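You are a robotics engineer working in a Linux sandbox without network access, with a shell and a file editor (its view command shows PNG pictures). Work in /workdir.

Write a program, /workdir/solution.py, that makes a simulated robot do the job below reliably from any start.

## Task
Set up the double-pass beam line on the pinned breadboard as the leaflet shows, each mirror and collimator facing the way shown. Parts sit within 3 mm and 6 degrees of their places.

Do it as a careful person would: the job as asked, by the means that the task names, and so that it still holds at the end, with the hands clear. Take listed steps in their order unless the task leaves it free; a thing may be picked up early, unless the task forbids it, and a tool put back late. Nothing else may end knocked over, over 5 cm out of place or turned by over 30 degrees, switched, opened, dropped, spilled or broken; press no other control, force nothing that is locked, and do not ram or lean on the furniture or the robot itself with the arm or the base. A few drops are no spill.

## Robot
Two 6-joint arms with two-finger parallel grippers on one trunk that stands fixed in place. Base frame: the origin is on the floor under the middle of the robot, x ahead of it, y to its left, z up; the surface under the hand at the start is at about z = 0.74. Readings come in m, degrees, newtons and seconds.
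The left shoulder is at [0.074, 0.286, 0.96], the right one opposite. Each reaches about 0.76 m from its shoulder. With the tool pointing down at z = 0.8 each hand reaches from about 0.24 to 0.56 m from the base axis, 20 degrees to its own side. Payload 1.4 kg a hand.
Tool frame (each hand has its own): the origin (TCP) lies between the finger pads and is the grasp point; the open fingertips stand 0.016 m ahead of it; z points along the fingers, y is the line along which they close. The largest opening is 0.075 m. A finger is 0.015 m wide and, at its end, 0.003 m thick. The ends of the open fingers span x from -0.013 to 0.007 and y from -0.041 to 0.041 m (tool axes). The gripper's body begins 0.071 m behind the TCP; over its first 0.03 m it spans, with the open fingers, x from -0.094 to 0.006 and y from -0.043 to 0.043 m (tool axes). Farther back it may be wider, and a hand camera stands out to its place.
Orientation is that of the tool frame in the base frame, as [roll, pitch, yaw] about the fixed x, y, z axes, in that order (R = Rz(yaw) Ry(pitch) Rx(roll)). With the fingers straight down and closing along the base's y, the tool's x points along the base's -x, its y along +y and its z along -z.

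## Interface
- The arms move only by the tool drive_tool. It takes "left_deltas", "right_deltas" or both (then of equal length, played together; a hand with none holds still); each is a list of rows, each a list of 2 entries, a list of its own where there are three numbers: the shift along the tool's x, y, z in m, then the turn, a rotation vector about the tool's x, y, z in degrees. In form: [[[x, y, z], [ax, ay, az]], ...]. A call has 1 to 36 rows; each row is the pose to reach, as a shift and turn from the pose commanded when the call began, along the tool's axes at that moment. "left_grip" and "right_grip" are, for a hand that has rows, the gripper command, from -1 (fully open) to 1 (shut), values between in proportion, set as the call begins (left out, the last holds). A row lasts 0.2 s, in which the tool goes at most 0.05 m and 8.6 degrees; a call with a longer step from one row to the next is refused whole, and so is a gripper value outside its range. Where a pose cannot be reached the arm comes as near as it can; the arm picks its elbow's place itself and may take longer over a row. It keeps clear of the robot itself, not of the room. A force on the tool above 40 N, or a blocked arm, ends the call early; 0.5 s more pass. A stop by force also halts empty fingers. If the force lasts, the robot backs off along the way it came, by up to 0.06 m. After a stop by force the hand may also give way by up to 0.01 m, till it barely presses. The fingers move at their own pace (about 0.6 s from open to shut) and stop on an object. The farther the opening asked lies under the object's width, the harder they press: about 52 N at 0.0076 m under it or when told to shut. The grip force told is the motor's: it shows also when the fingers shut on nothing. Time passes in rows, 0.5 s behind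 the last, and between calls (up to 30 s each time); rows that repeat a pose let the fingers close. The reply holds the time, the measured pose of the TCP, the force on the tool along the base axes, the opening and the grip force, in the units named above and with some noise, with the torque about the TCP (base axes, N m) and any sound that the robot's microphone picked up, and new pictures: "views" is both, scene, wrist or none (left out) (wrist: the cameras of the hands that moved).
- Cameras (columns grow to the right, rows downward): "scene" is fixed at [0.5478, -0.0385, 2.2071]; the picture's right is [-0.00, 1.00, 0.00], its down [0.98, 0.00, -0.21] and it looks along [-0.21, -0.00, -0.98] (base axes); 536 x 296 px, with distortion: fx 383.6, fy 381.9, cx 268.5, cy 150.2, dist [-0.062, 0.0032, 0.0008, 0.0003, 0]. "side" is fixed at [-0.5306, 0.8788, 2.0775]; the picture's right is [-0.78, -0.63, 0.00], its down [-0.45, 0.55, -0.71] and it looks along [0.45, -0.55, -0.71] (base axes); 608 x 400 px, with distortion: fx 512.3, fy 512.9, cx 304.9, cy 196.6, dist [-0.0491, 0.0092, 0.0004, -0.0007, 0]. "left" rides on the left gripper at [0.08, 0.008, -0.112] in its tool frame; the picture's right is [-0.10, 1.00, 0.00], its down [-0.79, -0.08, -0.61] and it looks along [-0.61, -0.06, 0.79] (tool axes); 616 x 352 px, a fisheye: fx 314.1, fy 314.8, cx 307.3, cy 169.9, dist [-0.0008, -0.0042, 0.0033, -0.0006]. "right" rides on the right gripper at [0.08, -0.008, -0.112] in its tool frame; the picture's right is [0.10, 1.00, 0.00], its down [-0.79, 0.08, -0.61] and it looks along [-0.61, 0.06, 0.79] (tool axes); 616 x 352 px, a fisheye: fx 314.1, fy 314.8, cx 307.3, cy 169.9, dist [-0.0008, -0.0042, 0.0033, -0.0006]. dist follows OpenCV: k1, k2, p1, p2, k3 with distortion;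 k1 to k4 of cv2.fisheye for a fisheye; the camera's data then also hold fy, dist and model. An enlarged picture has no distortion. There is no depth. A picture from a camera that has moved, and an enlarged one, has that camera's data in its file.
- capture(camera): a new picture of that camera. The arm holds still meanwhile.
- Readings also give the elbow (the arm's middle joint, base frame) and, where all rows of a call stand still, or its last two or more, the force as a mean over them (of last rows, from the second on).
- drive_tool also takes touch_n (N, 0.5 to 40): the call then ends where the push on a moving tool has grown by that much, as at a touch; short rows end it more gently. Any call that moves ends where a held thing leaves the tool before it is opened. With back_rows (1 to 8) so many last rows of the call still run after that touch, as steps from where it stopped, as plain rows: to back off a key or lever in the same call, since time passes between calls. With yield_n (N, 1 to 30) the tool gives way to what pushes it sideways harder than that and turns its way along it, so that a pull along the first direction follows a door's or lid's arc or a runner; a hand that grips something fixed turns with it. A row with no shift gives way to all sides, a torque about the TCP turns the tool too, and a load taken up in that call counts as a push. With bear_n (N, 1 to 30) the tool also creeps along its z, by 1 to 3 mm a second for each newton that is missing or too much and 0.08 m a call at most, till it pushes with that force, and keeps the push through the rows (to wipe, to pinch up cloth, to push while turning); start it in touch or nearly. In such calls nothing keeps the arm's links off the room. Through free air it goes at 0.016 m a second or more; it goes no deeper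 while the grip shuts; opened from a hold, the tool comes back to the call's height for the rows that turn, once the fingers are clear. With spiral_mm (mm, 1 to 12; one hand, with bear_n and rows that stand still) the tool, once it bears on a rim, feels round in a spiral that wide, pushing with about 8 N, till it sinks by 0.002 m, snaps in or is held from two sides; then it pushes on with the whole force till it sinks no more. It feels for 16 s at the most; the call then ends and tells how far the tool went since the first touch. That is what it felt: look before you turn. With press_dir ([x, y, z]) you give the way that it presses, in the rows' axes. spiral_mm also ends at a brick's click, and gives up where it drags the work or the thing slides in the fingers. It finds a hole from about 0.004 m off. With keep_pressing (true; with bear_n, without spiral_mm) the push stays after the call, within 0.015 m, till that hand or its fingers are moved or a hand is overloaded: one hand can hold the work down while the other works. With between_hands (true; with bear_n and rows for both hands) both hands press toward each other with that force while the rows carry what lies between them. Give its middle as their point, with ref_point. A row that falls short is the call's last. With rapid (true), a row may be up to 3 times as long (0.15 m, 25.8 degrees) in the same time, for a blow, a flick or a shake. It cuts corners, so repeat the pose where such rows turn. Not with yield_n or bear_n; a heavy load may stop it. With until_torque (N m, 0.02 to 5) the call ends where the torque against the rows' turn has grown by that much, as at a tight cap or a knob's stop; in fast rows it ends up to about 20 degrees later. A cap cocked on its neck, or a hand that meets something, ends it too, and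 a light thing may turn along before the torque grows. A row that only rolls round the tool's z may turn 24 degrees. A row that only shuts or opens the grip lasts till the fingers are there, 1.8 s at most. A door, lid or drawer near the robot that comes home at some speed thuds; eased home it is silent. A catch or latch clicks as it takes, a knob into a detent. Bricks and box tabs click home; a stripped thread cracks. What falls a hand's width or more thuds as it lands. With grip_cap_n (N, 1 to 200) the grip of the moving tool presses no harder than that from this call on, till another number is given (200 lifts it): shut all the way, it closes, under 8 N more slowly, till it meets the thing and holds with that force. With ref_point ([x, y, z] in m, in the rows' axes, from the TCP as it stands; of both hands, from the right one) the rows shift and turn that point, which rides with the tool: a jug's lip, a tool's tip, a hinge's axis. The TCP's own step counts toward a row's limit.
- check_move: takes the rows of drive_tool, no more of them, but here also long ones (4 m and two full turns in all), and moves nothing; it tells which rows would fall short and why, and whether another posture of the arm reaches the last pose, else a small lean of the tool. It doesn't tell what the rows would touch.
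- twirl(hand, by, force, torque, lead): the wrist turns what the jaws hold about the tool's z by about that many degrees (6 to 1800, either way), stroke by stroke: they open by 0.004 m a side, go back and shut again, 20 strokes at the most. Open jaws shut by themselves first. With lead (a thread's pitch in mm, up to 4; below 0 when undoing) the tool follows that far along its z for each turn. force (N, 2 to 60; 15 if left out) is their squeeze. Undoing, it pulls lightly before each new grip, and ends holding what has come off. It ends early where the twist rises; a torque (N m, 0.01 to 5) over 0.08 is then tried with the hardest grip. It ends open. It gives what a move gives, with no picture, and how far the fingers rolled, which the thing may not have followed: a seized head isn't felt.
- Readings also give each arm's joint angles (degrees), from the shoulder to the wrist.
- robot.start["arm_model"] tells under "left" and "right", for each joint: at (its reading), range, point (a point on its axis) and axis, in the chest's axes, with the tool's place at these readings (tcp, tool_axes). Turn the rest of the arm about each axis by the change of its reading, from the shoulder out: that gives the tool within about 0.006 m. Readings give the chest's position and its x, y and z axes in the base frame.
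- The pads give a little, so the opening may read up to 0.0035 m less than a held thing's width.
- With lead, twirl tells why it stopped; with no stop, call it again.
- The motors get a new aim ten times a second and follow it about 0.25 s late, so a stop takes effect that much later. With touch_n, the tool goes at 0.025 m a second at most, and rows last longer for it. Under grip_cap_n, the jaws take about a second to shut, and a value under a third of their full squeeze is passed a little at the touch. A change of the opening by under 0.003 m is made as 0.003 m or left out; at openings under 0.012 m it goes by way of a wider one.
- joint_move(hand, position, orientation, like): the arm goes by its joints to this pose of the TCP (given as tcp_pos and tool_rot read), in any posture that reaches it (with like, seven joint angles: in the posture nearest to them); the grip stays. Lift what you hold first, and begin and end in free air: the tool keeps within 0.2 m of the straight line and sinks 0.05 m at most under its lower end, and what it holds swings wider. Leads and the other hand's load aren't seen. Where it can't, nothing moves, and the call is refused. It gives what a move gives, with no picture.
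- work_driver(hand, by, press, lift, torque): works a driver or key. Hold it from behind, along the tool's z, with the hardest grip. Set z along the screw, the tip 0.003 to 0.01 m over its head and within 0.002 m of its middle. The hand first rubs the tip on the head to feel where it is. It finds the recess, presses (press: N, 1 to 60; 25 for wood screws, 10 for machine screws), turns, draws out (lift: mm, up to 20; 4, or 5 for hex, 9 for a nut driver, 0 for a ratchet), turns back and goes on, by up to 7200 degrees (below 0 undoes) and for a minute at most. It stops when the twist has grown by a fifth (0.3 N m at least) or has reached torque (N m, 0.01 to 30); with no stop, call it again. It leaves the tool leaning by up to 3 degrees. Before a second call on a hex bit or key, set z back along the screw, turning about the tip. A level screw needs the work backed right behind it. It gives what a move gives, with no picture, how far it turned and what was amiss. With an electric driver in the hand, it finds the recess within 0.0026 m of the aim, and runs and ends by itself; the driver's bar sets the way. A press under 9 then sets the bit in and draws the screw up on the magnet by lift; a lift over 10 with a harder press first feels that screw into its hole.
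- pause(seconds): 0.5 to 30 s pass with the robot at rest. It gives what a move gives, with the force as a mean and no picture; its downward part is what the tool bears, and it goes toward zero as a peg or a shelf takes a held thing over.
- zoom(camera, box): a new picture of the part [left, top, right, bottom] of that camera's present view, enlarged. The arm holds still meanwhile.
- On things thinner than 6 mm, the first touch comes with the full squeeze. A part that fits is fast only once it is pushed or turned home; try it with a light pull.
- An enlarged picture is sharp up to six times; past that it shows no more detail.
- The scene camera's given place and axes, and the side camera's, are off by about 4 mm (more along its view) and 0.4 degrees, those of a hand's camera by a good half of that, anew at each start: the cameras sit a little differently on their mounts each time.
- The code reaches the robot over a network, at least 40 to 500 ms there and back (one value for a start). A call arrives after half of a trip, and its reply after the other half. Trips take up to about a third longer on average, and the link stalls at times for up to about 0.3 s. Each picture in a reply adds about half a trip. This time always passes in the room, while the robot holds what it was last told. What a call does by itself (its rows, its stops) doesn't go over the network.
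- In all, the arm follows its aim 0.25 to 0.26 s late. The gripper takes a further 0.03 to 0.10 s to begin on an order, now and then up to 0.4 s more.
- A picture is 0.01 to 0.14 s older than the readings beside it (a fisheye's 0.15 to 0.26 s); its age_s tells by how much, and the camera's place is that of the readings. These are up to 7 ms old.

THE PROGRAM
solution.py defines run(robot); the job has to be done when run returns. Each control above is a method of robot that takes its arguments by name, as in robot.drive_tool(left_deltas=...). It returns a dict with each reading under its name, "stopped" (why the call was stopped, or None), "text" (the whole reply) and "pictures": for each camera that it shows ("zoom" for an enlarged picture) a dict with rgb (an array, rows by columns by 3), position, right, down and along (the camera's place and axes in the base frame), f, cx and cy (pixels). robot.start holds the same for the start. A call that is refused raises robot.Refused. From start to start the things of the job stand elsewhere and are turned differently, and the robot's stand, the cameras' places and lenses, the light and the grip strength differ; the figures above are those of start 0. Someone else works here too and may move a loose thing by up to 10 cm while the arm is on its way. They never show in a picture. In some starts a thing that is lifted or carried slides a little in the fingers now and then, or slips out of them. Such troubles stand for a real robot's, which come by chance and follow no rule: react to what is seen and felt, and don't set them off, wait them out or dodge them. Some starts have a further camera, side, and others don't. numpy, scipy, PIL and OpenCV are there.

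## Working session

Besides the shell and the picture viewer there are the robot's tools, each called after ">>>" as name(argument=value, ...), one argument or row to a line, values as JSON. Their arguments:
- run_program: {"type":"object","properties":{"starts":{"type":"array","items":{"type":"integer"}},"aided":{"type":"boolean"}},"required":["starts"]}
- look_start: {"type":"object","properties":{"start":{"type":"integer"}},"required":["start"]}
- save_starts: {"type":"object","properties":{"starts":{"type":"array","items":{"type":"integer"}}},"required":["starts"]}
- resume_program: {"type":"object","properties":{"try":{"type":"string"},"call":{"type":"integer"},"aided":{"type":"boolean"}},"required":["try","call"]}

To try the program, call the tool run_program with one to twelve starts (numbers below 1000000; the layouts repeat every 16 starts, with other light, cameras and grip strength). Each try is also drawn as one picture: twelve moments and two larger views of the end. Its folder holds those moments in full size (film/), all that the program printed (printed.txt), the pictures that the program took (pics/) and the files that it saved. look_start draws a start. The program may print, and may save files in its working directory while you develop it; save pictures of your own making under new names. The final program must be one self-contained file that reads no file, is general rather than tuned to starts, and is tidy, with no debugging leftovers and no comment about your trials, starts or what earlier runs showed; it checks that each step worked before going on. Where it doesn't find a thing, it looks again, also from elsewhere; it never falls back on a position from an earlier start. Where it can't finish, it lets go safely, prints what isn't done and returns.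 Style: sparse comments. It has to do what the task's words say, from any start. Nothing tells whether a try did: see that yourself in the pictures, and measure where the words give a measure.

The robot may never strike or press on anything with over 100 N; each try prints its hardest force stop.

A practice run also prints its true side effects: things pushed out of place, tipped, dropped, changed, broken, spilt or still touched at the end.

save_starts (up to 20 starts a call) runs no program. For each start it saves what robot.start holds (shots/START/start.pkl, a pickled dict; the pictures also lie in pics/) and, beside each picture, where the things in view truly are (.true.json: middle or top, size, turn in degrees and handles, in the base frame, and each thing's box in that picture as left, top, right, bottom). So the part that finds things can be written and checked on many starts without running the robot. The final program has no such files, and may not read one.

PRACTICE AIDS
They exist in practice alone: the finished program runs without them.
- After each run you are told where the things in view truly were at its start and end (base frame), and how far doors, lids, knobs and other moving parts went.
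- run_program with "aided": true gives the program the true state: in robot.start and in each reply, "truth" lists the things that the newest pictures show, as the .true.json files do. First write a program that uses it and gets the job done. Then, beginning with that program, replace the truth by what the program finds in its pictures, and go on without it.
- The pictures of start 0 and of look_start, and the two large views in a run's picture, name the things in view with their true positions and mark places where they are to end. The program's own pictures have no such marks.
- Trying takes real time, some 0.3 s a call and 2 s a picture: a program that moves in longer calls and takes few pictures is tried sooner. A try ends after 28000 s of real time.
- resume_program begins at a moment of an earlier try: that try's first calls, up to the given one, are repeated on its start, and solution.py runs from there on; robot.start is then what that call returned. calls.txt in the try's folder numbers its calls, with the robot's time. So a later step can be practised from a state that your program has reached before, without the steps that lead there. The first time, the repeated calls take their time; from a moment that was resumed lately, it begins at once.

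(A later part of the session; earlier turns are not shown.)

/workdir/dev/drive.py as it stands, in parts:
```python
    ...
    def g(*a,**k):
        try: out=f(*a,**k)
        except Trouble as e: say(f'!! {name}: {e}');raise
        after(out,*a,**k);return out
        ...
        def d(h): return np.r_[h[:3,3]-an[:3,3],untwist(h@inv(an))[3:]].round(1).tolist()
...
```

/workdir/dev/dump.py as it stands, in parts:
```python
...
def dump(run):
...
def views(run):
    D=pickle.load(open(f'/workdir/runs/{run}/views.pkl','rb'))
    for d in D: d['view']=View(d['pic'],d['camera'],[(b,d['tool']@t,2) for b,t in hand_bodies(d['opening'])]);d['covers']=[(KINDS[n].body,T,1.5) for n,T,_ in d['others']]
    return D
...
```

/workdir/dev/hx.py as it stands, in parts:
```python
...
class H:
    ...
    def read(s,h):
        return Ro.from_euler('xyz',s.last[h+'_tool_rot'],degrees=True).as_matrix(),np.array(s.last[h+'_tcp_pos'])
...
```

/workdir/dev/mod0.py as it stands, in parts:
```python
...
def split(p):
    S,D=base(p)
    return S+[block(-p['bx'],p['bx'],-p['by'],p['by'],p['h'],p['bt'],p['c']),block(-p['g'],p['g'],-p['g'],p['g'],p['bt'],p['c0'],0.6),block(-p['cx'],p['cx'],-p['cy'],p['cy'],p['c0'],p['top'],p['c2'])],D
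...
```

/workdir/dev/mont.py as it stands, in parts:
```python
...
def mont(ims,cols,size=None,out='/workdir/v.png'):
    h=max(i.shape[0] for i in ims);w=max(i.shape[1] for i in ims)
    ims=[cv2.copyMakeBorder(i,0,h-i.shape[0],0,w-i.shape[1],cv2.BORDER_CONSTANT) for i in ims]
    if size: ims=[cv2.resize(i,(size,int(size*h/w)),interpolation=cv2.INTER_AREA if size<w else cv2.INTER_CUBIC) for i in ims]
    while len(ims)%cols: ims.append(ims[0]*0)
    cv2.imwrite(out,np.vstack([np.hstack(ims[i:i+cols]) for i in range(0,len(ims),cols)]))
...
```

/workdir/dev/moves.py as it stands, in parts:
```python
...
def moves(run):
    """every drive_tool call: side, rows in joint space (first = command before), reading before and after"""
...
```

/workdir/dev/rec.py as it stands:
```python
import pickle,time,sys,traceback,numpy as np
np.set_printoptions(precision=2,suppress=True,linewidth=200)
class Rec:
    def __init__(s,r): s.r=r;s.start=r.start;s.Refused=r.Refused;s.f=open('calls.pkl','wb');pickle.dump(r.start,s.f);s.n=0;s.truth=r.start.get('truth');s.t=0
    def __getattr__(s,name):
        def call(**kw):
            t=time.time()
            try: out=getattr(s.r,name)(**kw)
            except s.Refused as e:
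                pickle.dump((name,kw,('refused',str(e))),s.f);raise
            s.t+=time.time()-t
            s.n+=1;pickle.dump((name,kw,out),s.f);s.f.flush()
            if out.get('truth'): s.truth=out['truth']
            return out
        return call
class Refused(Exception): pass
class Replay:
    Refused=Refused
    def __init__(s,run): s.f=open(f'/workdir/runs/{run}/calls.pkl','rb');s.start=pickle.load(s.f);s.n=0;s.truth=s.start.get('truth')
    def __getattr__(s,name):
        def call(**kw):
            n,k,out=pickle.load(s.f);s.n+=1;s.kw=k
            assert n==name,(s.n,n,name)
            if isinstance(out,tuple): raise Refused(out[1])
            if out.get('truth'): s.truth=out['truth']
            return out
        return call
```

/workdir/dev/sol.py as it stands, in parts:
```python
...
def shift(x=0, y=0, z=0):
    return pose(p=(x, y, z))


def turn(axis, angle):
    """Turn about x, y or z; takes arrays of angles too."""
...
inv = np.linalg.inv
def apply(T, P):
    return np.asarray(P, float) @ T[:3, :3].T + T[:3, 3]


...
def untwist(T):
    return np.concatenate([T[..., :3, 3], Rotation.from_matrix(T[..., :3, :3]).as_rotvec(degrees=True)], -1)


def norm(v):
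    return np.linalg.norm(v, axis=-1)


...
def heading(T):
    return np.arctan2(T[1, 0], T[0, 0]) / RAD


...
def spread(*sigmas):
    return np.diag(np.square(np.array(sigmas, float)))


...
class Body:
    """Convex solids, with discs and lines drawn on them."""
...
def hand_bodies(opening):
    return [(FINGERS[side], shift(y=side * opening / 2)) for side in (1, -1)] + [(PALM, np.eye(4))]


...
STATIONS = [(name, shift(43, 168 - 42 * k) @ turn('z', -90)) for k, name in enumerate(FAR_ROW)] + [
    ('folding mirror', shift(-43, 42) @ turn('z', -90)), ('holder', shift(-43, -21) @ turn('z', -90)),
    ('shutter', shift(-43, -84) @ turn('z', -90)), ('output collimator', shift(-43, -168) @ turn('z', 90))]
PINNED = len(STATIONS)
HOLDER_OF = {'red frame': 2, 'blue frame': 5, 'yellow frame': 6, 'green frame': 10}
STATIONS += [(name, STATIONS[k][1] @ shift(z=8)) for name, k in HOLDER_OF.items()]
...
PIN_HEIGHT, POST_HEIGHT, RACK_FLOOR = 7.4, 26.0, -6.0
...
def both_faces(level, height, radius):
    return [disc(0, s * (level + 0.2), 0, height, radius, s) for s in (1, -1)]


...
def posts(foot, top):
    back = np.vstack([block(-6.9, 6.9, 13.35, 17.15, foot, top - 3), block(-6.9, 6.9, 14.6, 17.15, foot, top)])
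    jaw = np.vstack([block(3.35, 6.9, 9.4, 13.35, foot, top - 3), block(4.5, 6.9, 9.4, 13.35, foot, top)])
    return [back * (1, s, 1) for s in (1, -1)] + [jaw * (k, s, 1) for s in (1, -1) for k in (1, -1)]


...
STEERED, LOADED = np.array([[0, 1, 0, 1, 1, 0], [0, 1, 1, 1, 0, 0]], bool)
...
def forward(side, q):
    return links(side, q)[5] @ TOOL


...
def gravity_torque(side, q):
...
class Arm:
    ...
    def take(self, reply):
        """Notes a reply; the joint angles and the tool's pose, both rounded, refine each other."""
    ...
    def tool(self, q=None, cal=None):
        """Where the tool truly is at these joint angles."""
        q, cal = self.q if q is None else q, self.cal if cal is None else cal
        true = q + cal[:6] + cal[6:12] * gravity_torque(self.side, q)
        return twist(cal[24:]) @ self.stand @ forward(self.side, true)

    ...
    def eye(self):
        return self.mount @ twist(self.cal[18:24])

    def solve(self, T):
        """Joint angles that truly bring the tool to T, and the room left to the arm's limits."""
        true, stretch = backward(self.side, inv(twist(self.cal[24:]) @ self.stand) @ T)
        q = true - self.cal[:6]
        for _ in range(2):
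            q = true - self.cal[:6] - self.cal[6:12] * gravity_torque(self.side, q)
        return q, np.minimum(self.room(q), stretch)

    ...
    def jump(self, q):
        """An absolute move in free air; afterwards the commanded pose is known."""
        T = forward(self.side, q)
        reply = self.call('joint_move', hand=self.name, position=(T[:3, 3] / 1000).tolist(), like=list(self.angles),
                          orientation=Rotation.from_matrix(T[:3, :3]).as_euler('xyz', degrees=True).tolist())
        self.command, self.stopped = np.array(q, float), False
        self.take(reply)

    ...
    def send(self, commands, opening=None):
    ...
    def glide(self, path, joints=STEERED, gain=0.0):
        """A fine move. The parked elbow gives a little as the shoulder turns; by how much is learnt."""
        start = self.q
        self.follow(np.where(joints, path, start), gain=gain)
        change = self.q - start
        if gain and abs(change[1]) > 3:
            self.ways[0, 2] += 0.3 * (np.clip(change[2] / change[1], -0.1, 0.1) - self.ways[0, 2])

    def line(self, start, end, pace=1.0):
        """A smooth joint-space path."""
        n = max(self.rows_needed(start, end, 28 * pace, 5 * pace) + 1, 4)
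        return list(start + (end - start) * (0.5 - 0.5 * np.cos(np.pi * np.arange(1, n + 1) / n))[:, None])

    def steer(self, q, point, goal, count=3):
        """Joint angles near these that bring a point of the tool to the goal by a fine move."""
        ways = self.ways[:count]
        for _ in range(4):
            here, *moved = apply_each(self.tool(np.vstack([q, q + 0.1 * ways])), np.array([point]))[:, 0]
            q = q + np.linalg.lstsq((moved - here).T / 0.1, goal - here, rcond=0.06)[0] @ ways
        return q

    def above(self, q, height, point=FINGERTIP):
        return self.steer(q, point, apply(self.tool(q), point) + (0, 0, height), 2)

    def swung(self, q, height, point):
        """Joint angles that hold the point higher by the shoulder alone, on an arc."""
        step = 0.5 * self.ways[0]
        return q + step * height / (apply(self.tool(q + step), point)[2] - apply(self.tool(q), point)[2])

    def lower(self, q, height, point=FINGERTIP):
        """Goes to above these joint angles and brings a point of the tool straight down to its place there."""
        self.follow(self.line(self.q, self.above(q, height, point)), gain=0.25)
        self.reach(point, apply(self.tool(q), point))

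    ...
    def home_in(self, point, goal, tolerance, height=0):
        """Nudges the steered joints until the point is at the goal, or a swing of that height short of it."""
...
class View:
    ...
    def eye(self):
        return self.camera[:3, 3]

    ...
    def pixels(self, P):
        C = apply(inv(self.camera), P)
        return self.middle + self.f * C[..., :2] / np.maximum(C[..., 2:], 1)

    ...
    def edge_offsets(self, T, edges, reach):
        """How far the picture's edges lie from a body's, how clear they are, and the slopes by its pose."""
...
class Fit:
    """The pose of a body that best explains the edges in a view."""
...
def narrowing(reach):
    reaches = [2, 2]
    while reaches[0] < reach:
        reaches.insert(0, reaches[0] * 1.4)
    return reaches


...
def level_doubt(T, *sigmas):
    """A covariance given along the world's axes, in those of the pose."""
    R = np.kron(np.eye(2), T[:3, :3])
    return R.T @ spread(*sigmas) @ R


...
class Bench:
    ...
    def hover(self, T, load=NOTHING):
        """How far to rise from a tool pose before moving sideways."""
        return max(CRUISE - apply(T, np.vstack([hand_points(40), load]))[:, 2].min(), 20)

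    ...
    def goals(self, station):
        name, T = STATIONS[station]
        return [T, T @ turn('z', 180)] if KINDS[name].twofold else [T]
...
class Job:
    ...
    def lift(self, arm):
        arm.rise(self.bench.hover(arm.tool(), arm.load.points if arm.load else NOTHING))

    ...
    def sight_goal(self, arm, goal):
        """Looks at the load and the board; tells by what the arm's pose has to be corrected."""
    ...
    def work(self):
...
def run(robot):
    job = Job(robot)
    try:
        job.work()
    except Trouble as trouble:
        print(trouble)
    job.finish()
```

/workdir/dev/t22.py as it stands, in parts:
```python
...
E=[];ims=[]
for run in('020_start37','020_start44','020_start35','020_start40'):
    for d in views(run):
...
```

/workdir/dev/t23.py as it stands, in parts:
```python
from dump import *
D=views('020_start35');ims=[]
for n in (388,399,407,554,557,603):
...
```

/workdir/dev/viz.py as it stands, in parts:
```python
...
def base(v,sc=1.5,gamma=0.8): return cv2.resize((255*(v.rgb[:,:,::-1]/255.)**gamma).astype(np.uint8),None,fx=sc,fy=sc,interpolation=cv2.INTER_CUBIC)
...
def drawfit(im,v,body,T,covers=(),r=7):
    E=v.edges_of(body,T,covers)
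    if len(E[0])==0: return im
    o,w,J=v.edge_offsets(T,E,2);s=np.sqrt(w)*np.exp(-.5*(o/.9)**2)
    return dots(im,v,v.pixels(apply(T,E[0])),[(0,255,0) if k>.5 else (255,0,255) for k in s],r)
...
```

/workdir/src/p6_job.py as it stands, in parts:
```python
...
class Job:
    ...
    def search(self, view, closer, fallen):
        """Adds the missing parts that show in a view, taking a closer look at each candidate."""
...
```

View /workdir/v.png

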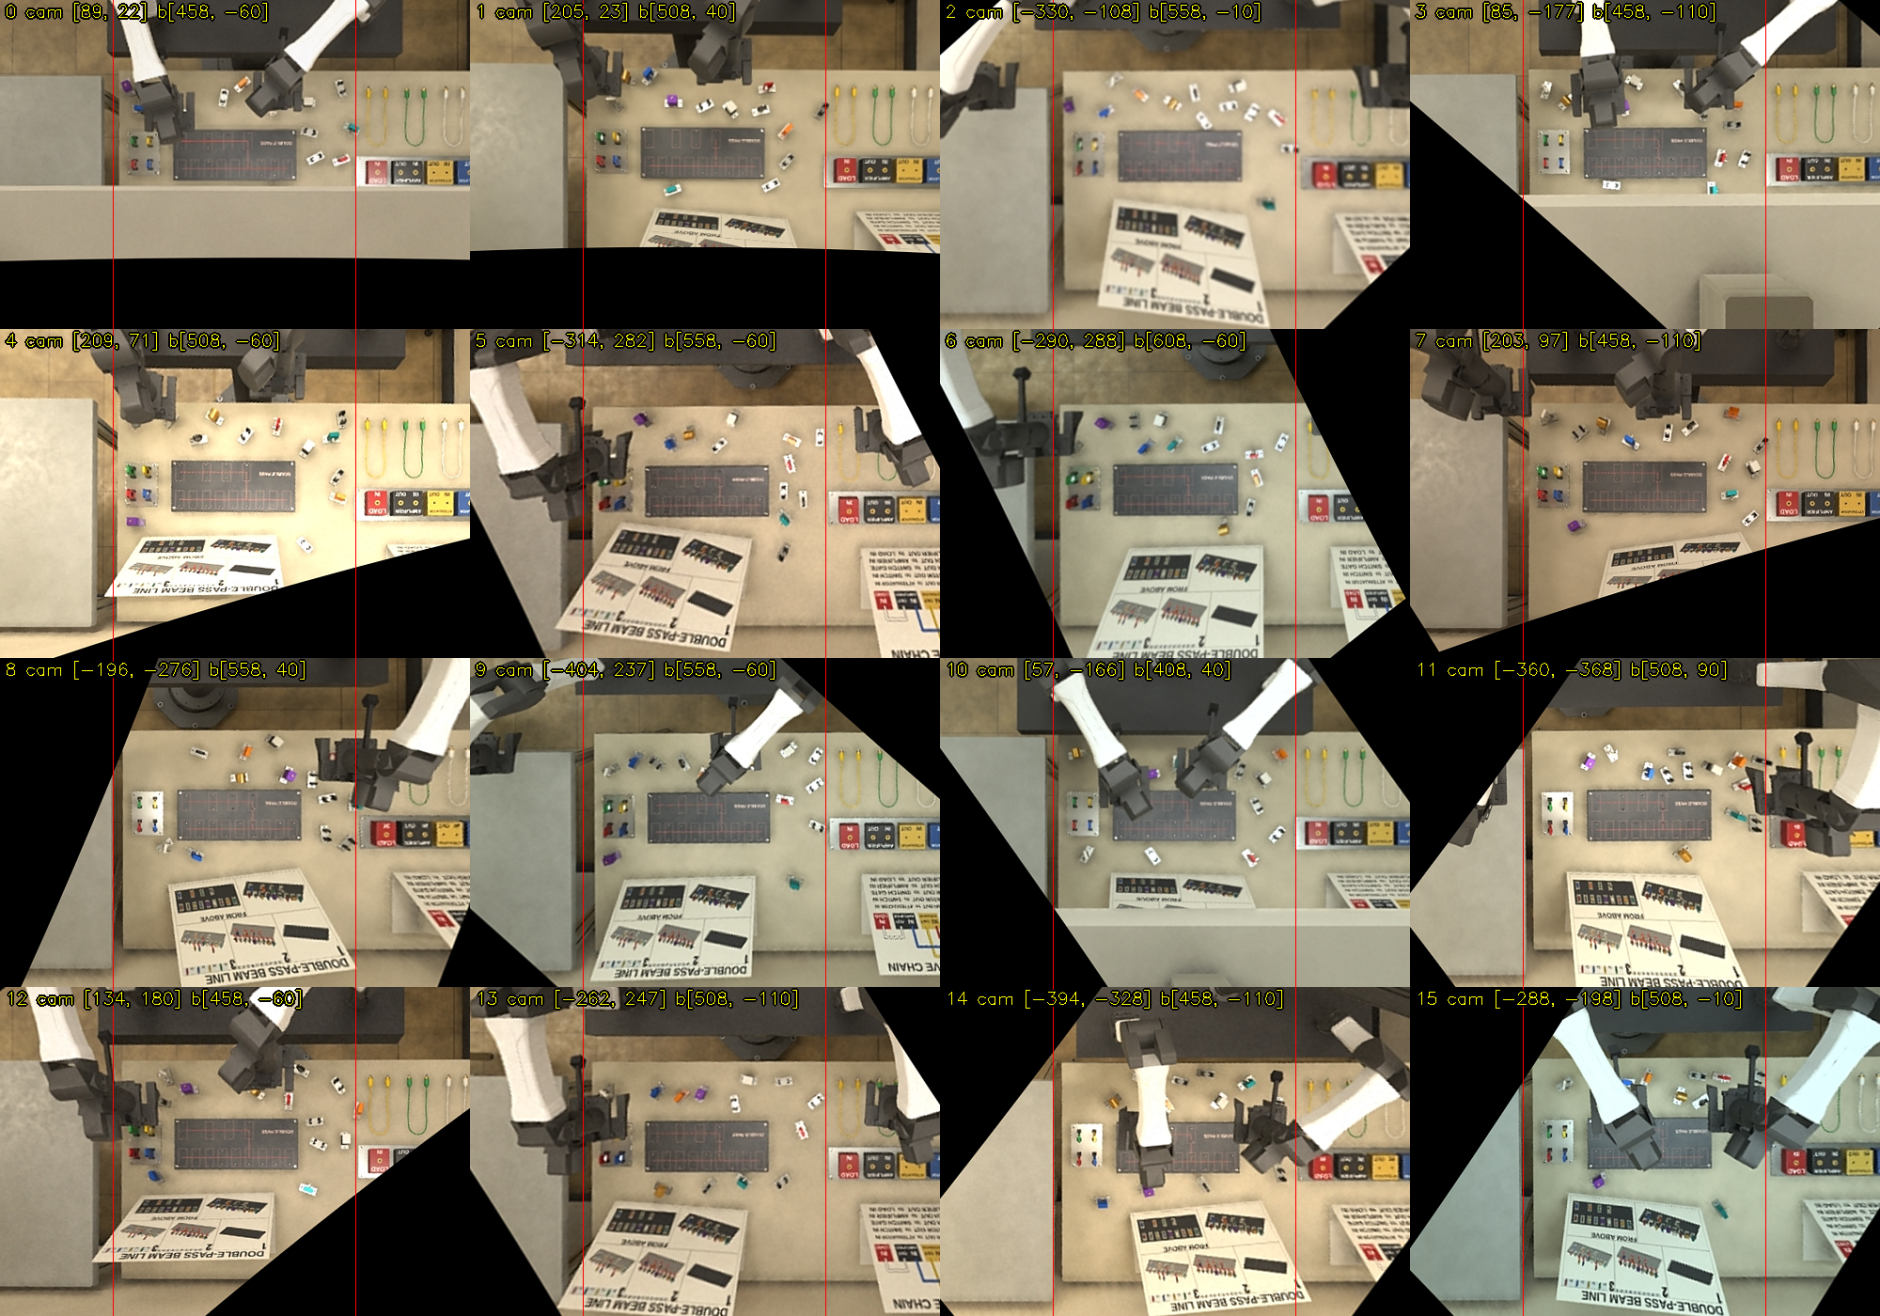

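```bash
cd /workdir/dev; export OMP_NUM_THREADS=1; cat > t24.py <<'EOF'
from moves import *
M={m['n']:m for m in moves('020_start35')}
G=pickle.load(open('../runs/020_start35/grips.pkl','rb'));g=[g for g in G if g['arm']=='right'][-1];cal=g['cal']
true=lambda q:forward(-1,q+cal[:6]+cal[6:12]*gravity_torque(-1,q))
B=g['tool']@inv(true(g['q']))
P0=np.vstack([apply(t,b.skin) for b,t in hand_bodies(45)])
for n in (558,568,610,616,627,641,660,666):
    P=apply(B@true(M[n]['q1']),P0);print(n,[round(P[P[:,1]<Y,2].min()) for Y in(-365,-370,-375,-380,-385,-390,-395,-400)])
EOF
python3 t24.py; cat > t26.py <<'EOF'
from dump import *
import sol
def fr(c): 
    outline=[(-12.9+c,0),(12.9-c,0),(12.9,c),(-12.9,c),(12.9,43.7),(8.9,47.7),(-8.9,47.7),(-12.9,43.7)]
    return np.array([(x,*p) for x in(-2.95,2.95) for p in outline],float)
P=[p*(1,17.05/17.15,1) for p in posts(0,16)]
ims=[]
for run in('020_start37','020_start44','020_start35','020_start40'):
    D=views(run);G=pickle.load(open(f'../runs/{run}/grips.pkl','rb'))
    k=[i for i,d in enumerate(D) if d['name']=='red frame' and d['what']=='held'][0];l,h=D[k-1],D[k];g=[g for g in G if l['n']<g['n']<h['n']][0]
    T0=shift(*l['T'][:2,3],RACK_FLOOR)@turn('z',-90 if heading(l['T'])<0 else 90)
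    f=Fit(l['view'],Body([fr(3)]+P,both_faces(2.95,22,7.3)),T0,spread(3,3,1,.2,.2,1),narrowing(16),l['covers'])
    hold=inv(g['tool'])@f.T;v=h['view'];v.hand=[(b,t,0.3) for b,t,_ in v.hand];print(run,'rack',round(f.score,2),untwist(inv(T0)@f.T),'eye',apply(inv(hold),(80,-8,-112)).round(),'hold y',hold[1,3].round(1),(hold[:3,0]))
    for c in(1.5,2,2.5,3,3.5,4):
        b=Body([fr(c)],step=.6);F=Fit(v,b,h['tool']@hold,level_doubt(hold,2,1.5,2,1.5,.1,1.5),narrowing(10));E=F.edges;cross=abs(E[1][:,0])>.9
        o,w,J=v.edge_offsets(F.T,[e[cross] for e in E],5)
        print('  ',c,round(F.score,2),(inv(h['tool'])@F.T)[:3,3]-hold[:3,3],[(round(z),round(float(np.median(o[abs(E[0][cross,2]-z)<.01])),1)) for z in np.unique(E[0][cross,2])][:6])
        if c==3: im=base(v,2,.7);drawfit(im,v,b,F.T,[],7);cc=v.pixels(apply(F.T,(0,0,24)))*2;ims.append(cv2.getRectSubPix(im,(300,640),tuple(cc.round()+.5)))
mont(ims,4)
EOF
python3 t26.py
```

```text
558 [76, 81, 84, 86, 88, 91, 94, 96]
568 [73, 80, 82, 86, 88, 90, 93, 96]
610 [74, 78, 83, 86, 88, 89, 90, 91]
616 [86, 88, 91, 92, 93, 93, 93, 93]
627 [84, 87, 89, 89, 89, 90, 92, 92]
641 [70, 76, 82, 84, 88, 91, 93, 97]
660 [73, 77, 82, 85, 87, 88, 89, 91]
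666 [83, 86, 88, 91, 93, 96, 97, 97]
020_start37 rack 0.82 [-0.09  2.35 -0.73 -0.04  0.01  0.18] eye [   9. -151.   79.] hold y 0.5 [-0. -1. -0.]
   1.5 0.67 [-0.19 -0.7  -0.14] [(0, -0.1), (2, -2.2), (44, 0.6), (48, 0.1)]
   2 0.66 [ 0.29 -0.73 -0.73] [(0, -0.1), (2, -2.9), (44, 0.8), (48, 0.1)]
   2.5 0.66 [ 0.78 -0.78 -1.34] [(0, -0.1), (2, -3.7), (44, 1.0), (48, -0.0)]
   3 0.65 [ 0.21 -0.62  1.01] [(0, -0.0), (3, -4.3), (44, 4.3), (48, -0.1)]
   3.5 0.65 [ 0.52 -0.64  0.89] [(0, -0.0), (4, -5.0), (44, 5.2), (48, -0.2)]
   4 0.69 [ 0.6  -0.55  1.41] [(0, -0.0), (4, 0.5), (44, 0.5), (48, -1.4)]
020_start44 rack 0.83 [ 2.25 -0.48 -1.19 -0.01  0.09  0.03] eye [   9. -123.  127.] hold y -0.5 [-0.   -1.   -0.01]
   1.5 0.73 [ 0.08  0.03 -0.73] [(2, -0.1), (44, 0.3), (48, -0.1)]
   2 0.69 [0.02 0.08 0.32] [(2, -0.0), (44, 2.7), (48, -2.5)]
   2.5 0.66 [0.34 0.06 0.42] [(2, -0.0), (44, 4.0), (48, -3.8)]
   3 0.64 [0.66 0.04 0.52] [(3, -0.0), (44, -0.6), (48, -5.1)]
   3.5 0.64 [0.97 0.02 0.64] [(4, -0.0), (44, -1.2), (48, -0.6)]
   4 0.88 [-1.07  0.19  0.67] [(4, 1.8), (44, -0.1), (48, 0.1)]
020_start35 rack 0.78 [ 0.08  0.44 -0.13  0.    0.06 -0.  ] eye [  10. -117.  137.] hold y 0.0 [ 0.03 -1.    0.  ]
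   1.5 0.9 [-1.16 -0.14  2.46] [(2, -0.2), (44, 2.9), (48, 0.7)]
   2 0.89 [-1.05 -0.16  2.99] [(2, -0.1), (44, 4.5), (48, -2.7)]
   2.5 0.88 [-0.82 -0.17  3.23] [(2, -0.2), (44, -0.2), (48, -0.7)]
   3 0.89 [-0.58 -0.17  3.43] [(3, -0.2), (44, -2.0), (48, 0.1)]
   3.5 0.85 [-2.05 -0.16  1.5 ] [(4, 0.3), (44, -2.5), (48, -0.3)]
   4 0.84 [-2.06 -0.16  1.47] [(4, -0.7), (44, -2.6), (48, -0.4)]
020_start40 rack 0.87 [ 1.19  0.34  0.22  0.01 -0.05  0.02] eye [   4. -131.  116.] hold y 0.0 [-0.06 -1.    0.  ]
   1.5 0.95 [ 0.15 -0.37 -0.23] [(0, -0.2), (44, 0.1), (48, -0.1)]
   2 0.88 [ 0.79 -0.41 -1.  ] [(0, -0.2), (44, 0.7), (48, -0.2)]
   2.5 0.81 [ 1.31 -0.28 -1.55] [(0, -0.5), (44, 1.2), (48, -0.7)]
   3 0.9 [ 0.98 -0.39  0.49] [(0, -0.2), (44, 4.8), (48, -4.6)]
   3.5 0.9 [ 1.3  -0.4   0.62] [(0, -0.2), (44, 1.1), (48, 2.5)]
   4 0.8 [ 0.   -0.36 -0.05] [(0, -1.0), (44, 0.1), (48, -0.1)]
```

View /workdir/v.png

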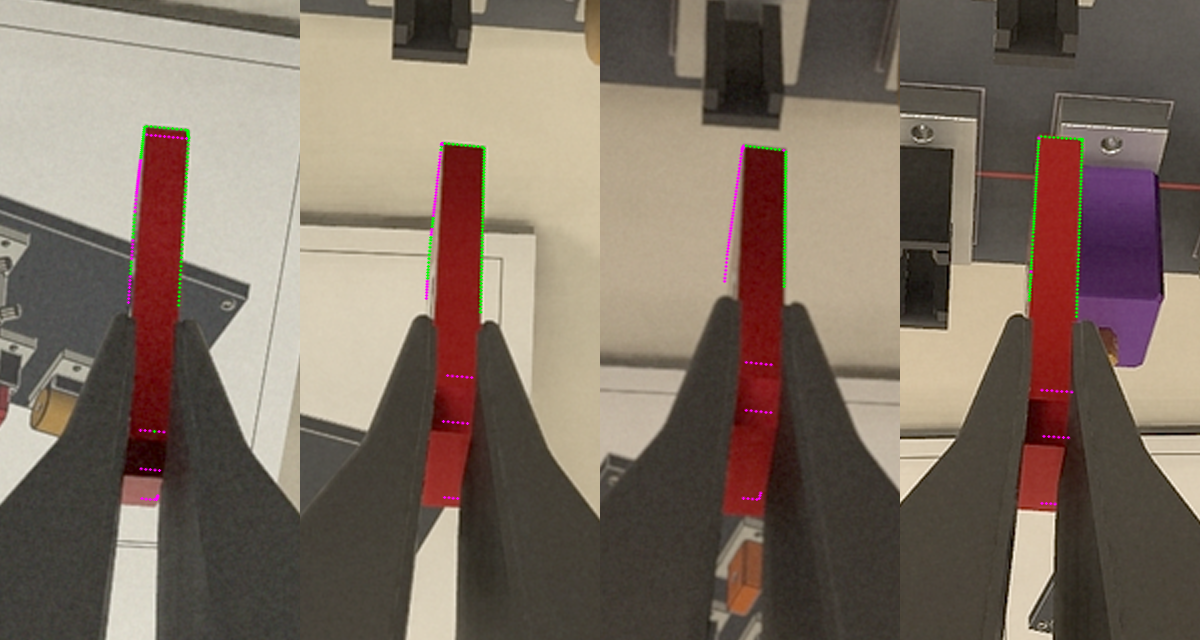

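```bash
cd /workdir/dev; export OMP_NUM_THREADS=1; cat > t24.py <<'EOF'
from moves import *
for run in('020_start35','020_start37','020_start40','020_start44'):
    M=[m for m in moves(run) if not m['bad']]
    for s in(1,-1):
        X=[m for m in M if m['side']==s];E=np.array([m['rows'][-1]-m['q1'] for m in X])
        print(run,s,len(X),'j2',np.percentile(E[:,1],(0,2,50,98)),'j4',np.percentile(E[:,3],(2,50,98,100)),'j3',np.percentile(E[:,2],(0,2,50,98,100)),[(m['n'],e[[1,3]].round(1).tolist()) for m,e in zip(X,E) if (e[1]>1.3 or abs(e[3])>1.8) and not(run[-2:]=='35' and 550<m['n']<725)][:8])
EOF
python3 t24.py; grep -h "reach mm" ../runs/020_start{37,40,44}/log.txt | sed 's/.*reach mm \[//; s/\].*//' | awk '{n++; r=sqrt($1*$1+$2*$2); if(r>3)a++; if(r>5)b++; if(r>7)c++; if($3>4||$3<-4)d++; if($3>7||$3<-7)e++} END{print n,a,b,c,d,e}'; grep -h "home_in" ../runs/020_start{37,40,44}/log.txt | awk '{print $4,$5}' | sort | uniq -c | tr '\n' ';'; grep -h "PRESS\|CARRY" ../runs/020_start{37,40,44,35}/log.txt | awk '/CARRY/{printf "%s%s ", "|",substr($3,1,4)} /PRESS/{printf "%s",substr($4,1,1)}' | fold -w 200
```

```text
020_start35 1 54 j2 [-1.95 -1.48 -0.2   1.37] j4 [-1.19 -0.09  1.35  1.39] j3 [-1.3  -1.16 -0.09  0.75  1.21] [(36, [1.4, -1.3]), (292, [1.8, -1.2])]
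020_start35 -1 606 j2 [-2.2  -1.24 -0.28  3.09] j4 [-3.06 -0.13  1.11  1.81] j3 [-2.05 -0.98 -0.23  1.87  2.86] [(97, [1.4, 0.7]), (430, [1.4, 1.4]), (465, [2.0, 1.3]), (494, [1.6, -1.3]), (501, [1.7, -1.2]), (509, [1.6, -1.2]), (751, [1.9, -2.0]), (802, [1.9, -1.5])]
020_start37 1 169 j2 [-2.19 -1.3  -0.34  1.22] j4 [-1.2  -0.16  1.28  1.52] j3 [-1.58 -1.21 -0.26  0.78  1.33] [(34, [1.7, -1.2]), (47, [1.3, -1.5]), (200, [1.4, -1.6]), (797, [1.8, -1.3])]
020_start37 -1 571 j2 [-2.07 -1.22 -0.38  1.53] j4 [-1.12 -0.16  0.67  1.5 ] j3 [-2.   -0.87 -0.16  0.93  1.79] [(18, [1.5, -0.8]), (336, [2.0, -1.0]), (636, [1.5, -1.5]), (686, [1.4, -1.2]), (871, [1.7, 0.6]), (910, [1.8, 0.5]), (921, [1.8, -0.7]), (931, [1.7, 0.1])]
020_start40 1 237 j2 [-1.44 -1.18 -0.33  0.79] j4 [-0.92 -0.26  0.46  1.07] j3 [-1.26 -0.78 -0.19  0.73  0.9 ] [(48, [1.4, -1.0]), (419, [1.4, -1.0])]
020_start40 -1 360 j2 [-1.49 -0.97 -0.37  2.79] j4 [-2.01 -0.18  0.62  1.48] j3 [-1.48 -0.79 -0.09  1.04  1.47] [(5, [1.4, -1.3]), (60, [1.6, -1.6]), (93, [1.7, -1.6]), (114, [1.4, 1.5]), (462, [1.4, -1.7]), (655, [2.8, -1.6]), (664, [2.4, -1.7]), (674, [2.8, -1.5])]
020_start44 1 158 j2 [-1.78 -1.45 -0.47  0.84] j4 [-1.05 -0.16  0.99  1.34] j3 [-1.12 -0.84 -0.16  0.9   1.19] []
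020_start44 -1 388 j2 [-1.71 -0.97 -0.26  2.39] j4 [-2.   -0.13  0.55  1.04] j3 [-1.61 -0.83 -0.16  0.67  0.95] [(275, [2.1, -0.9]), (352, [1.6, -1.0]), (539, [2.5, -1.2]), (547, [2.5, -1.5]), (556, [2.4, -1.3]), (565, [2.6, -1.6]), (576, [2.0, -1.7]), (591, [2.6, -1.6])]
270 54 13 2 32 5
      3 False 10;     57 True 0;     83 True 1;     50 True 2;     42 True 3;     20 True 4;     10 True 5;      7 True 6;      4 True 7;      2 True 8;      3 True 9;|hold FFFFFFFT|isol T|modu T|hold FT|hold |hold FFFFFFFFF|hold FT|spli |spli |spli FT|inpu |inpu T|iris |iris T|end |end T|outp T|shut |shut T|fold T|hold |hold |hold |hold |hold T|red FFFFFFFFFFFFFFF
F|outp |isol T|hold T|iris FFFFT|modu T|hold |hold FT|spli T|hold FT|inpu |inpu T|end |end T|shut FT|outp T|hold FT|fold T|red FFFFFFFFFFFFFFFFFFFFFFFFFFF|isol FT|hold T|hold FFT|modu T|inpu T|end T|h
old T|spli T|iris |iris T|outp T|hold T|shut FFT|fold T|red FFFFFFFFFFFFFFFFFFFFFFFFFFF|hold FFT|hold T|isol FT|modu FT|hold T|iris T|inpu T|spli FFFT|end |end FFT|shut FFFFT|outp T|fold |hold T|fold 
|fold |fold |fold |fold |fold |fold |fold |fold |red FFFFFFFFFFF
```

```bash
cd /workdir/dev; cat > presses.py <<'EOF'
import sys,re
for run in sys.argv[1:]:
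    L=open(f'../runs/{run}/log.txt').read().split('\n');offs=[];loads=[];head='';out=[]
    for l in L:
        if 'CARRY' in l: head=l[9:60];offs=[];shown=False
        elif ' load ' in l: loads.append(l.split('load')[1])
        elif ' board ' in l: b='B' if 'None' not in l else '-'
        elif 'off goal' in l: offs.append((b,[float(x) for x in re.search(r'goal \[(.*?)\]',l)[1].split()]))
        elif 'PRESS' in l and ('fram' not in head or 'frames' in sys.argv[0]):
            if not shown: print(run[-3:],head);shown=True
            f=lambda o:o[0]+' '+' '.join(f'{x:5.1f}' for x in o[1])
            print('  ',l[:5],l.split()[-1][0],f(offs[-2]),'->',f(offs[-1]),'S' if 'SLID' in loads[-1] else '')
EOF
python3 presses.py 020_start37 020_start35 | head -90
```

```text
t37 holder>6 r c0.5 tilt20/20 w14 room43/36
   [133  F B   1.3  -2.4  14.3  -0.8  -0.4  -0.0 -> B   0.6   0.3   5.9  -0.0  -0.1   0.2 
   [146  F B   0.8  -2.2  15.6  -0.8   0.1  -0.2 -> B   0.6   0.7   5.8   0.1   0.3   0.0 
   [153  F B   0.9  -0.5  13.3  -0.5  -0.5  -0.2 -> B   0.5   1.0   5.9   0.1  -0.4  -0.2 
   [162  F B   0.6  -3.0  13.4  -0.5  -0.0   0.3 -> B   0.1   0.1   6.1   0.3   0.3   0.5 
   [170  F B   1.4  -0.3  12.5  -0.8  -0.3   0.1 -> B   0.5   0.2   6.0  -0.4   0.1  -0.0 
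   [177  F B   0.6  -4.9  14.8  -0.8  -0.0   0.2 -> B  -0.2  -3.4   7.7  -0.2   0.1   0.2 
   [186  F B   0.8  -2.0  12.0  -0.7   0.2  -0.1 -> B   0.9  -1.7   7.7  -0.4   0.3  -0.0 
   [194  T B   0.8  -2.1  13.0  -0.6  -0.1   0.1 -> B   0.5   0.3   0.2   0.2  -0.0   0.4 
t37 isolator>1 l c0.7 tilt30/30 w28 room54/37
   [234  T B  -0.0  -1.6  12.1  -1.1  -0.4   0.3 -> B   0.0   0.0   0.3  -0.6  -1.0   0.5 
t37 modulato>4 r c0.9 tilt30/30 w24 room20/37
   [269  T B   0.5  -1.9  12.4  -0.7   0.0  -0.5 -> B   0.1   0.1   0.0  -0.1   0.3  -0.4 
t37 holder>2 l c1.0 tilt35/35 w14 room91/39
   [296  F B  -1.3  -2.1  14.0  -0.9   0.2   0.2 -> B   0.1   0.3   6.0  -0.2  -0.2   0.1 
   [305  T B  -0.8  -1.5  13.3  -0.5   0.2   0.1 -> B   0.0   1.1  -0.2   0.3  -0.0  -0.1 
t37 holder>5 r c3.9 tilt55/55 w34 room19/17
   [383  F -   0.0  -1.7  11.9  -0.3  -1.1   1.3 -> -   0.1  -7.3  14.4  -1.3  -1.4   1.1 
   [393  F -   0.4  -1.4  11.6  -0.2  -0.2   0.1 -> -   0.9  -1.0   5.3   0.1  -0.4   0.2 
   [405  F -  -0.7  -1.0  12.0  -0.2   0.8  -0.2 -> -   1.2  -2.0   5.1  -0.1  -0.0  -0.1 S
   [412  F -   1.9  -0.9  11.3  -0.3   0.3   0.5 -> -   1.3  -2.6   6.7  -0.5   0.3   0.2 S
   [421  F -  -1.2  -2.1  15.0  -0.5   0.6   0.1 -> -  -1.8  -2.3   7.6  -0.5   0.0   0.1 S
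   [434  F -   2.6  -2.3  13.5  -0.5   0.6  -0.2 -> -   2.9   0.2   7.0   0.0   0.5  -0.2 S
   [451  F -   0.4  -3.3  17.6  -0.9  -0.5  -0.1 -> -   0.1  -1.9   5.4  -0.3  -0.7   0.1 S
   [464  F -   0.8  -2.4  14.4  -0.4   0.5  -0.2 -> -   1.0  -2.0   5.5  -0.0   0.3  -0.1 
   [475  F -  -1.5  -0.6  10.3  -0.3   0.3   0.0 -> -  -0.1  -3.0   6.8  -0.7  -0.2   0.2 
t37 holder>5 r c0.7 tilt20/20 w14 room79/21
   [502  F B   1.4  -2.5  13.3  -0.9  -0.3  -0.1 -> B   2.7  -5.1  12.5  -1.1  -0.4  -0.1 
   [513  T B   0.9  -2.0  13.3  -0.5  -0.4   0.1 -> B   0.2   0.5   1.2   0.3  -0.0  -0.4 S
t37 splitter>3 r c1.6 tilt35/35 w24 room56/27
   [558  F -  -0.8   1.8  12.9   0.5   0.5   0.1 -> -   0.8   0.3   6.0  -0.0   0.2   0.1 
   [569  T -  -0.4   1.2  11.8   0.3   0.0   0.0 -> -  -0.7  -0.0   0.4   0.0  -0.2   0.1 
t37 input co>0 l c0.7 tilt25/25 w14 room35/32
   [613  T -   1.0   2.3  14.2   0.9   0.3   0.0 -> -  -0.2   0.4  -0.3  -0.0   0.6   0.3 
t37 iris>7 r c0.5 tilt20/20 w7 room87/41
   [662  T B  -0.2   0.6  10.8   0.1   0.5   0.0 -> B  -0.1   0.1   0.5   1.0   0.6   0.1 S
t37 end mirr>8 r c2.0 tilt20/20 w10 room54/31
   [703  T -  -0.3   3.0  15.6   0.7  -0.3   0.0 -> -  -0.0  -1.1   0.7  -0.2  -0.4   0.2 
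t37 output c>12 r c0.5 tilt10/10 w14 room84/75
   [729  T B   0.1  -3.1  13.8  -1.0   0.4   0.2 -> B   0.5  -0.8   1.5  -5.4   0.9   0.3 S
t37 shutter>11 r c0.8 tilt30/30 w13 room23/87
   [764  T B  -1.8   3.0  15.2   0.9   0.8   0.5 -> B  -0.7   0.2  -0.9  -0.1   0.1   0.5 
t37 folding >9 r c1.5 tilt30/30 w28 room58/17
   [790  T -  -1.7   1.8  11.2   0.2   0.8  -0.4 -> -  -1.0   0.0   1.3  -0.5   0.5  -0.2 
t37 holder>10 r c0.4 tilt5/5 w14 room63/28
   [848  T -   1.4  -3.3  14.2  -1.1  -0.1  -0.1 -> -   0.7  -0.3   0.1  -0.1   0.4  -0.2 
t35 holder>5 r c0.4 tilt10/10 w14 room31/59
   [123  F B  -0.9   2.9  15.0   1.1  -0.1   0.7 -> B   0.6  -0.6   5.6  -0.0  -0.8  -0.5 
   [132  F B  -1.1   2.3  13.6   0.9   0.9   1.0 -> B   0.4  -0.2   6.3   0.0   0.5   0.5 
   [142  T B  -1.3   0.9  11.4   0.7   0.4   0.3 -> B   0.0  -0.5  -0.0   0.1   0.0   0.3 
t35 holder>6 r c0.4 tilt10/10 w14 room60/67
   [166  T B   0.2  -2.2  12.6  -0.7   0.2   0.7 -> B   0.1   0.5   0.4   0.2   0.4   0.7 
t35 isolator>1 r c0.4 tilt20/20 w28 room29/36
   [191  F B   0.6  -1.4  13.3  -0.6  -0.2  -0.3 -> B  -0.3   0.0   6.0  -0.1  -0.0  -0.2 
   [201  T B   3.0  -2.7  17.3  -1.4  -0.1   0.4 -> B   0.1   1.1   0.4  -0.1   0.9   0.3 
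t35 modulato>4 r c0.5 tilt10/10 w24 room55/62
   [228  F B   2.0  -3.6  15.6  -0.9  -0.8  -0.0 -> B   0.9  -0.6   6.0   0.0  -0.4  -0.0 
   [236  T B   1.7  -2.9  13.5  -0.8  -0.6  -0.1 -> B   0.0   0.5  -0.1   0.3   0.1  -0.1 
t35 holder>2 r c0.5 tilt20/20 w14 room27/67
   [259  T B  -2.2   3.0  16.4   1.0   0.6   0.1 -> B  -0.2   0.2  -0.3  -0.1  -0.1   0.1 
t35 iris>7 r c0.5 tilt0/0 w7 room70/46
   [286  T B   0.7  -4.2  16.6  -1.4   0.2  -0.3 -> B   0.1   1.7   0.2   4.3   0.5  -0.4 S
t35 input co>0 l c0.6 tilt20/20 w14 room31/77
   [312  T B   0.7   0.7  10.9   0.0  -0.7   0.3 -> B  -0.5   0.2   0.2  -0.3  -0.3   0.4 
t35 splitter>3 r c0.9 tilt5/5 w24 room45/25
   [342  F B   1.7  -2.6  13.0  -0.8  -0.1  -0.1 -> B   1.9  -2.5   7.8  -0.7   0.0  -0.0 
   [354  F -   1.0  -2.7  14.4  -0.6  -0.6  -0.0 -> -   0.2  -0.4   3.7   0.1  -0.3   0.0 
   [363  F -   1.6  -1.7  15.1  -1.1   0.2   0.1 -> B  -0.8   2.2   7.6  -0.1   0.7  -0.0 
   [378  T B   1.8  -5.0  16.8  -1.1  -0.7   0.0 -> -   0.2  -0.5   0.2   0.3  -0.2   0.0 
t35 end mirr>8 r c0.6 tilt10/10 w28 room49/36
   [440  F B   0.6   2.4  12.2   0.4  -0.0  -0.2 -> -   0.4   0.8   5.6  -0.0   0.2  -0.2 
   [452  F B  -0.9   3.7  14.8   1.1  -0.2   0.3 -> -  -1.3   0.7   5.7   0.3  -0.1   0.4 
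   [460  T -  -0.8   2.6  13.2   0.8  -0.1  -0.0 -> -  -0.7   0.3  -0.1  -0.1  -0.1  -0.1 
t35 shutter>11 r c0.4 tilt15/15 w13 room28/82
   [487  F B  -0.4   3.1  13.0   0.9   0.5   0.0 -> B   0.1  -3.2   0.8  -5.6  -0.3   0.2 S
   [495  F B  -1.6   3.0  12.6   0.6   0.5   0.1 -> B  -1.3   1.7   9.5   0.1   0.1   0.2 
   [502  F B  -0.8   1.5  12.0   0.6   0.1  -0.0 -> B  -0.4   0.2   9.3   0.2  -0.2  -0.0 
   [510  F B  -1.2   3.8  11.9   0.8   0.4  -0.1 -> B  -0.8   2.9   9.7   0.5   0.3   0.1 
   [520  T B  -1.0   1.5  13.7   1.1   0.2   0.0 -> B   0.2  -2.4   1.8  -0.1  -0.6  -0.1 
t35 output c>12 r c0.5 tilt10/10 w30 room38/35
   [547  T -   0.6  -3.4  14.1  -1.1   0.3   0.1 -> -   1.1  -0.1  -0.0   0.2   0.2   0.0 
t35 holder>10 l c0.8 tilt25/25 w34 room50/23
   [594  T B   1.9   0.6  12.4  -0.2  -0.9   0.1 -> -  -0.2   0.7   2.0  -0.8  -0.2   0.2 
```

```bash
cd /workdir/dev; cat > res.py <<'EOF'
"""rebuilds the job's state at call N of a recorded run (with that run's code), then hands over to the live robot"""
from rec import *
import importlib.util,os
class Reached(BaseException): pass
def rebuild(run,N):
    spec=importlib.util.spec_from_file_location('old',f'/workdir/runs/{run}/sol.py');old=importlib.util.module_from_spec(spec);sys.modules['old']=old;spec.loader.exec_module(old)
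    c=f'/workdir/runs/{run}/state{N}.pkl'
    if os.path.exists(c): return old,pickle.load(open(c,'rb'))
    class R(Replay):
        def __getattr__(s,name):
            if s.n>=N: raise Reached
            return Replay.__getattr__(s,name)
    import io,contextlib
    j=old.Job(R(run))
    with contextlib.redirect_stdout(io.StringIO()):
        try: j.work()
        except Reached: pass
    for a in j.arms: a.robot=None
    j.overhead.robot=None
    pickle.dump(j,open(c,'wb'));return old,j
def attach(j,r):
    for a in j.arms: a.robot=r
    j.overhead.robot=r
if __name__=='__main__': old,j=rebuild(sys.argv[1],int(sys.argv[2]));a=j.active;print(a.name,a.load and a.load.part.name,a.q)
EOF
export OMP_NUM_THREADS=1; time python3 res.py 020_start37 133; sed -n 131,136p ../runs/020_start37/calls.txt | cut -c1-100
cat > e4.py <<'EOF'
from res import *
def run(robot):
    o,j=rebuild('020_start37',133);r=Rec(robot);attach(j,r);arm=j.active;L=arm.load;log=open('log.txt','w')
    from old import np,inv,shift,apply,untwist,STATIONS,norm,STEERED
    say=lambda *a:print(*a,file=log,flush=True)
    goal=min(j.bench.goals(6),key=lambda g:norm(untwist(inv(g)@L.part.T)))
    st=dict(c=np.eye(4))
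    def where(): return untwist(inv(goal)@st['c']@arm.tool()@L.hold)[[0,1,2,5]].round(1).tolist()
    def poise(off):
        j.lift(arm);wanted=goal@shift(*off,7.4)
        q=arm.swung(arm.solve(inv(st['c'])@wanted@inv(L.hold))[0],6,L.foot);arm.lower(q,j.bench.hover(arm.tool(q),L.points),L.foot)
        for look in range(3):
            st['c']=j.sight_goal(arm,goal);aim=inv(st['c'])@wanted;there=arm.steer(arm.q,L.foot,aim[:3,3])
            if look and (abs(there-arm.q)[3:5]<.2+.03*look).all(): break
            arm.home_in(L.foot,aim[:3,3],(.35,.12,.14),6)
        inside=arm.swung(arm.q,aim[2,3]-2-apply(arm.tool(),L.foot)[2],L.foot);home=arm.above(inside,-8.4,L.foot)
        arm.glide(list(np.linspace(arm.q,inside,9)[1:])+arm.line(inside,home,.25));return home
    def wiggle(A,push,yaw=0):
        c=arm.command.copy();q=arm.q;c[1]=q[1]+arm.lead[0,1]+push;c[3:6]=q[3:6]+arm.lead.mean(0)[3:6]
        t=np.arange(16)*np.pi/4;rows=c+np.c_[0*t,0*t,0*t,A*np.cos(t),A*np.sin(t),yaw*np.sin(1.5*t)]
        arm.send(list(rows)+[c,c]);return where()
    def spiral(mm,n):
        T=o.forward(arm.side,arm.command);d=T[:3,:3].T@(0,0,-1.)
        rep=r.drive_tool(**{arm.name+'_deltas':[[[0,0,0],[0,0,0]]]*2},bear_n=n,spiral_mm=mm,press_dir=d.tolist());arm.take(rep);arm.command=arm.read;say('    ',[l for l in rep['text'].split('\n') if not l.startswith(('left','right','chest','clock'))][:3],rep[arm.name+'_contact_force']);return where()
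    offs=[(1,0),(0,1.3),(-1,0),(0,-1.3),(1.3,1.3),(-1.3,-1.3)]
    say('start',where());say(' push',wiggle(0,1.5))
    for mode in('wiggle','spiral'):
        for k,off in enumerate(offs):
            poise(off);out=[where()]
            if mode=='wiggle':
                for A,p,y in((0,2,0),(1.8,1,1.5),(2.5,1,2),(3.2,1,2.5)):
                    if out[-1][2]>2.5: out+=[(A,p),wiggle(A,p,y)]
            elif out[-1][2]>2.5: out.append(spiral(3,10))
            j.sight_goal(arm,goal);say(mode,off,*out,'seen',untwist(inv(goal)@L.part.T).round(1))
            if mode=='spiral': j.lift(arm);arm.jump(arm.q)
EOF
cat > ../solution.py <<'EOF'
import sys; sys.path.insert(0,'/workdir/dev')
from e4 import run
EOF
```

```text
right holder [18.46 59.52 57.46 39.49 97.47 14.34]
131 264.6 s zoom
132 269.1 s drive_tool
133 269.3 s zoom
134 272.9 s drive_tool
135 275.4 s drive_tool
136 278.6 s drive_tool
real	0m21.794s
user	0m21.574s
sys	0m0.224s
```

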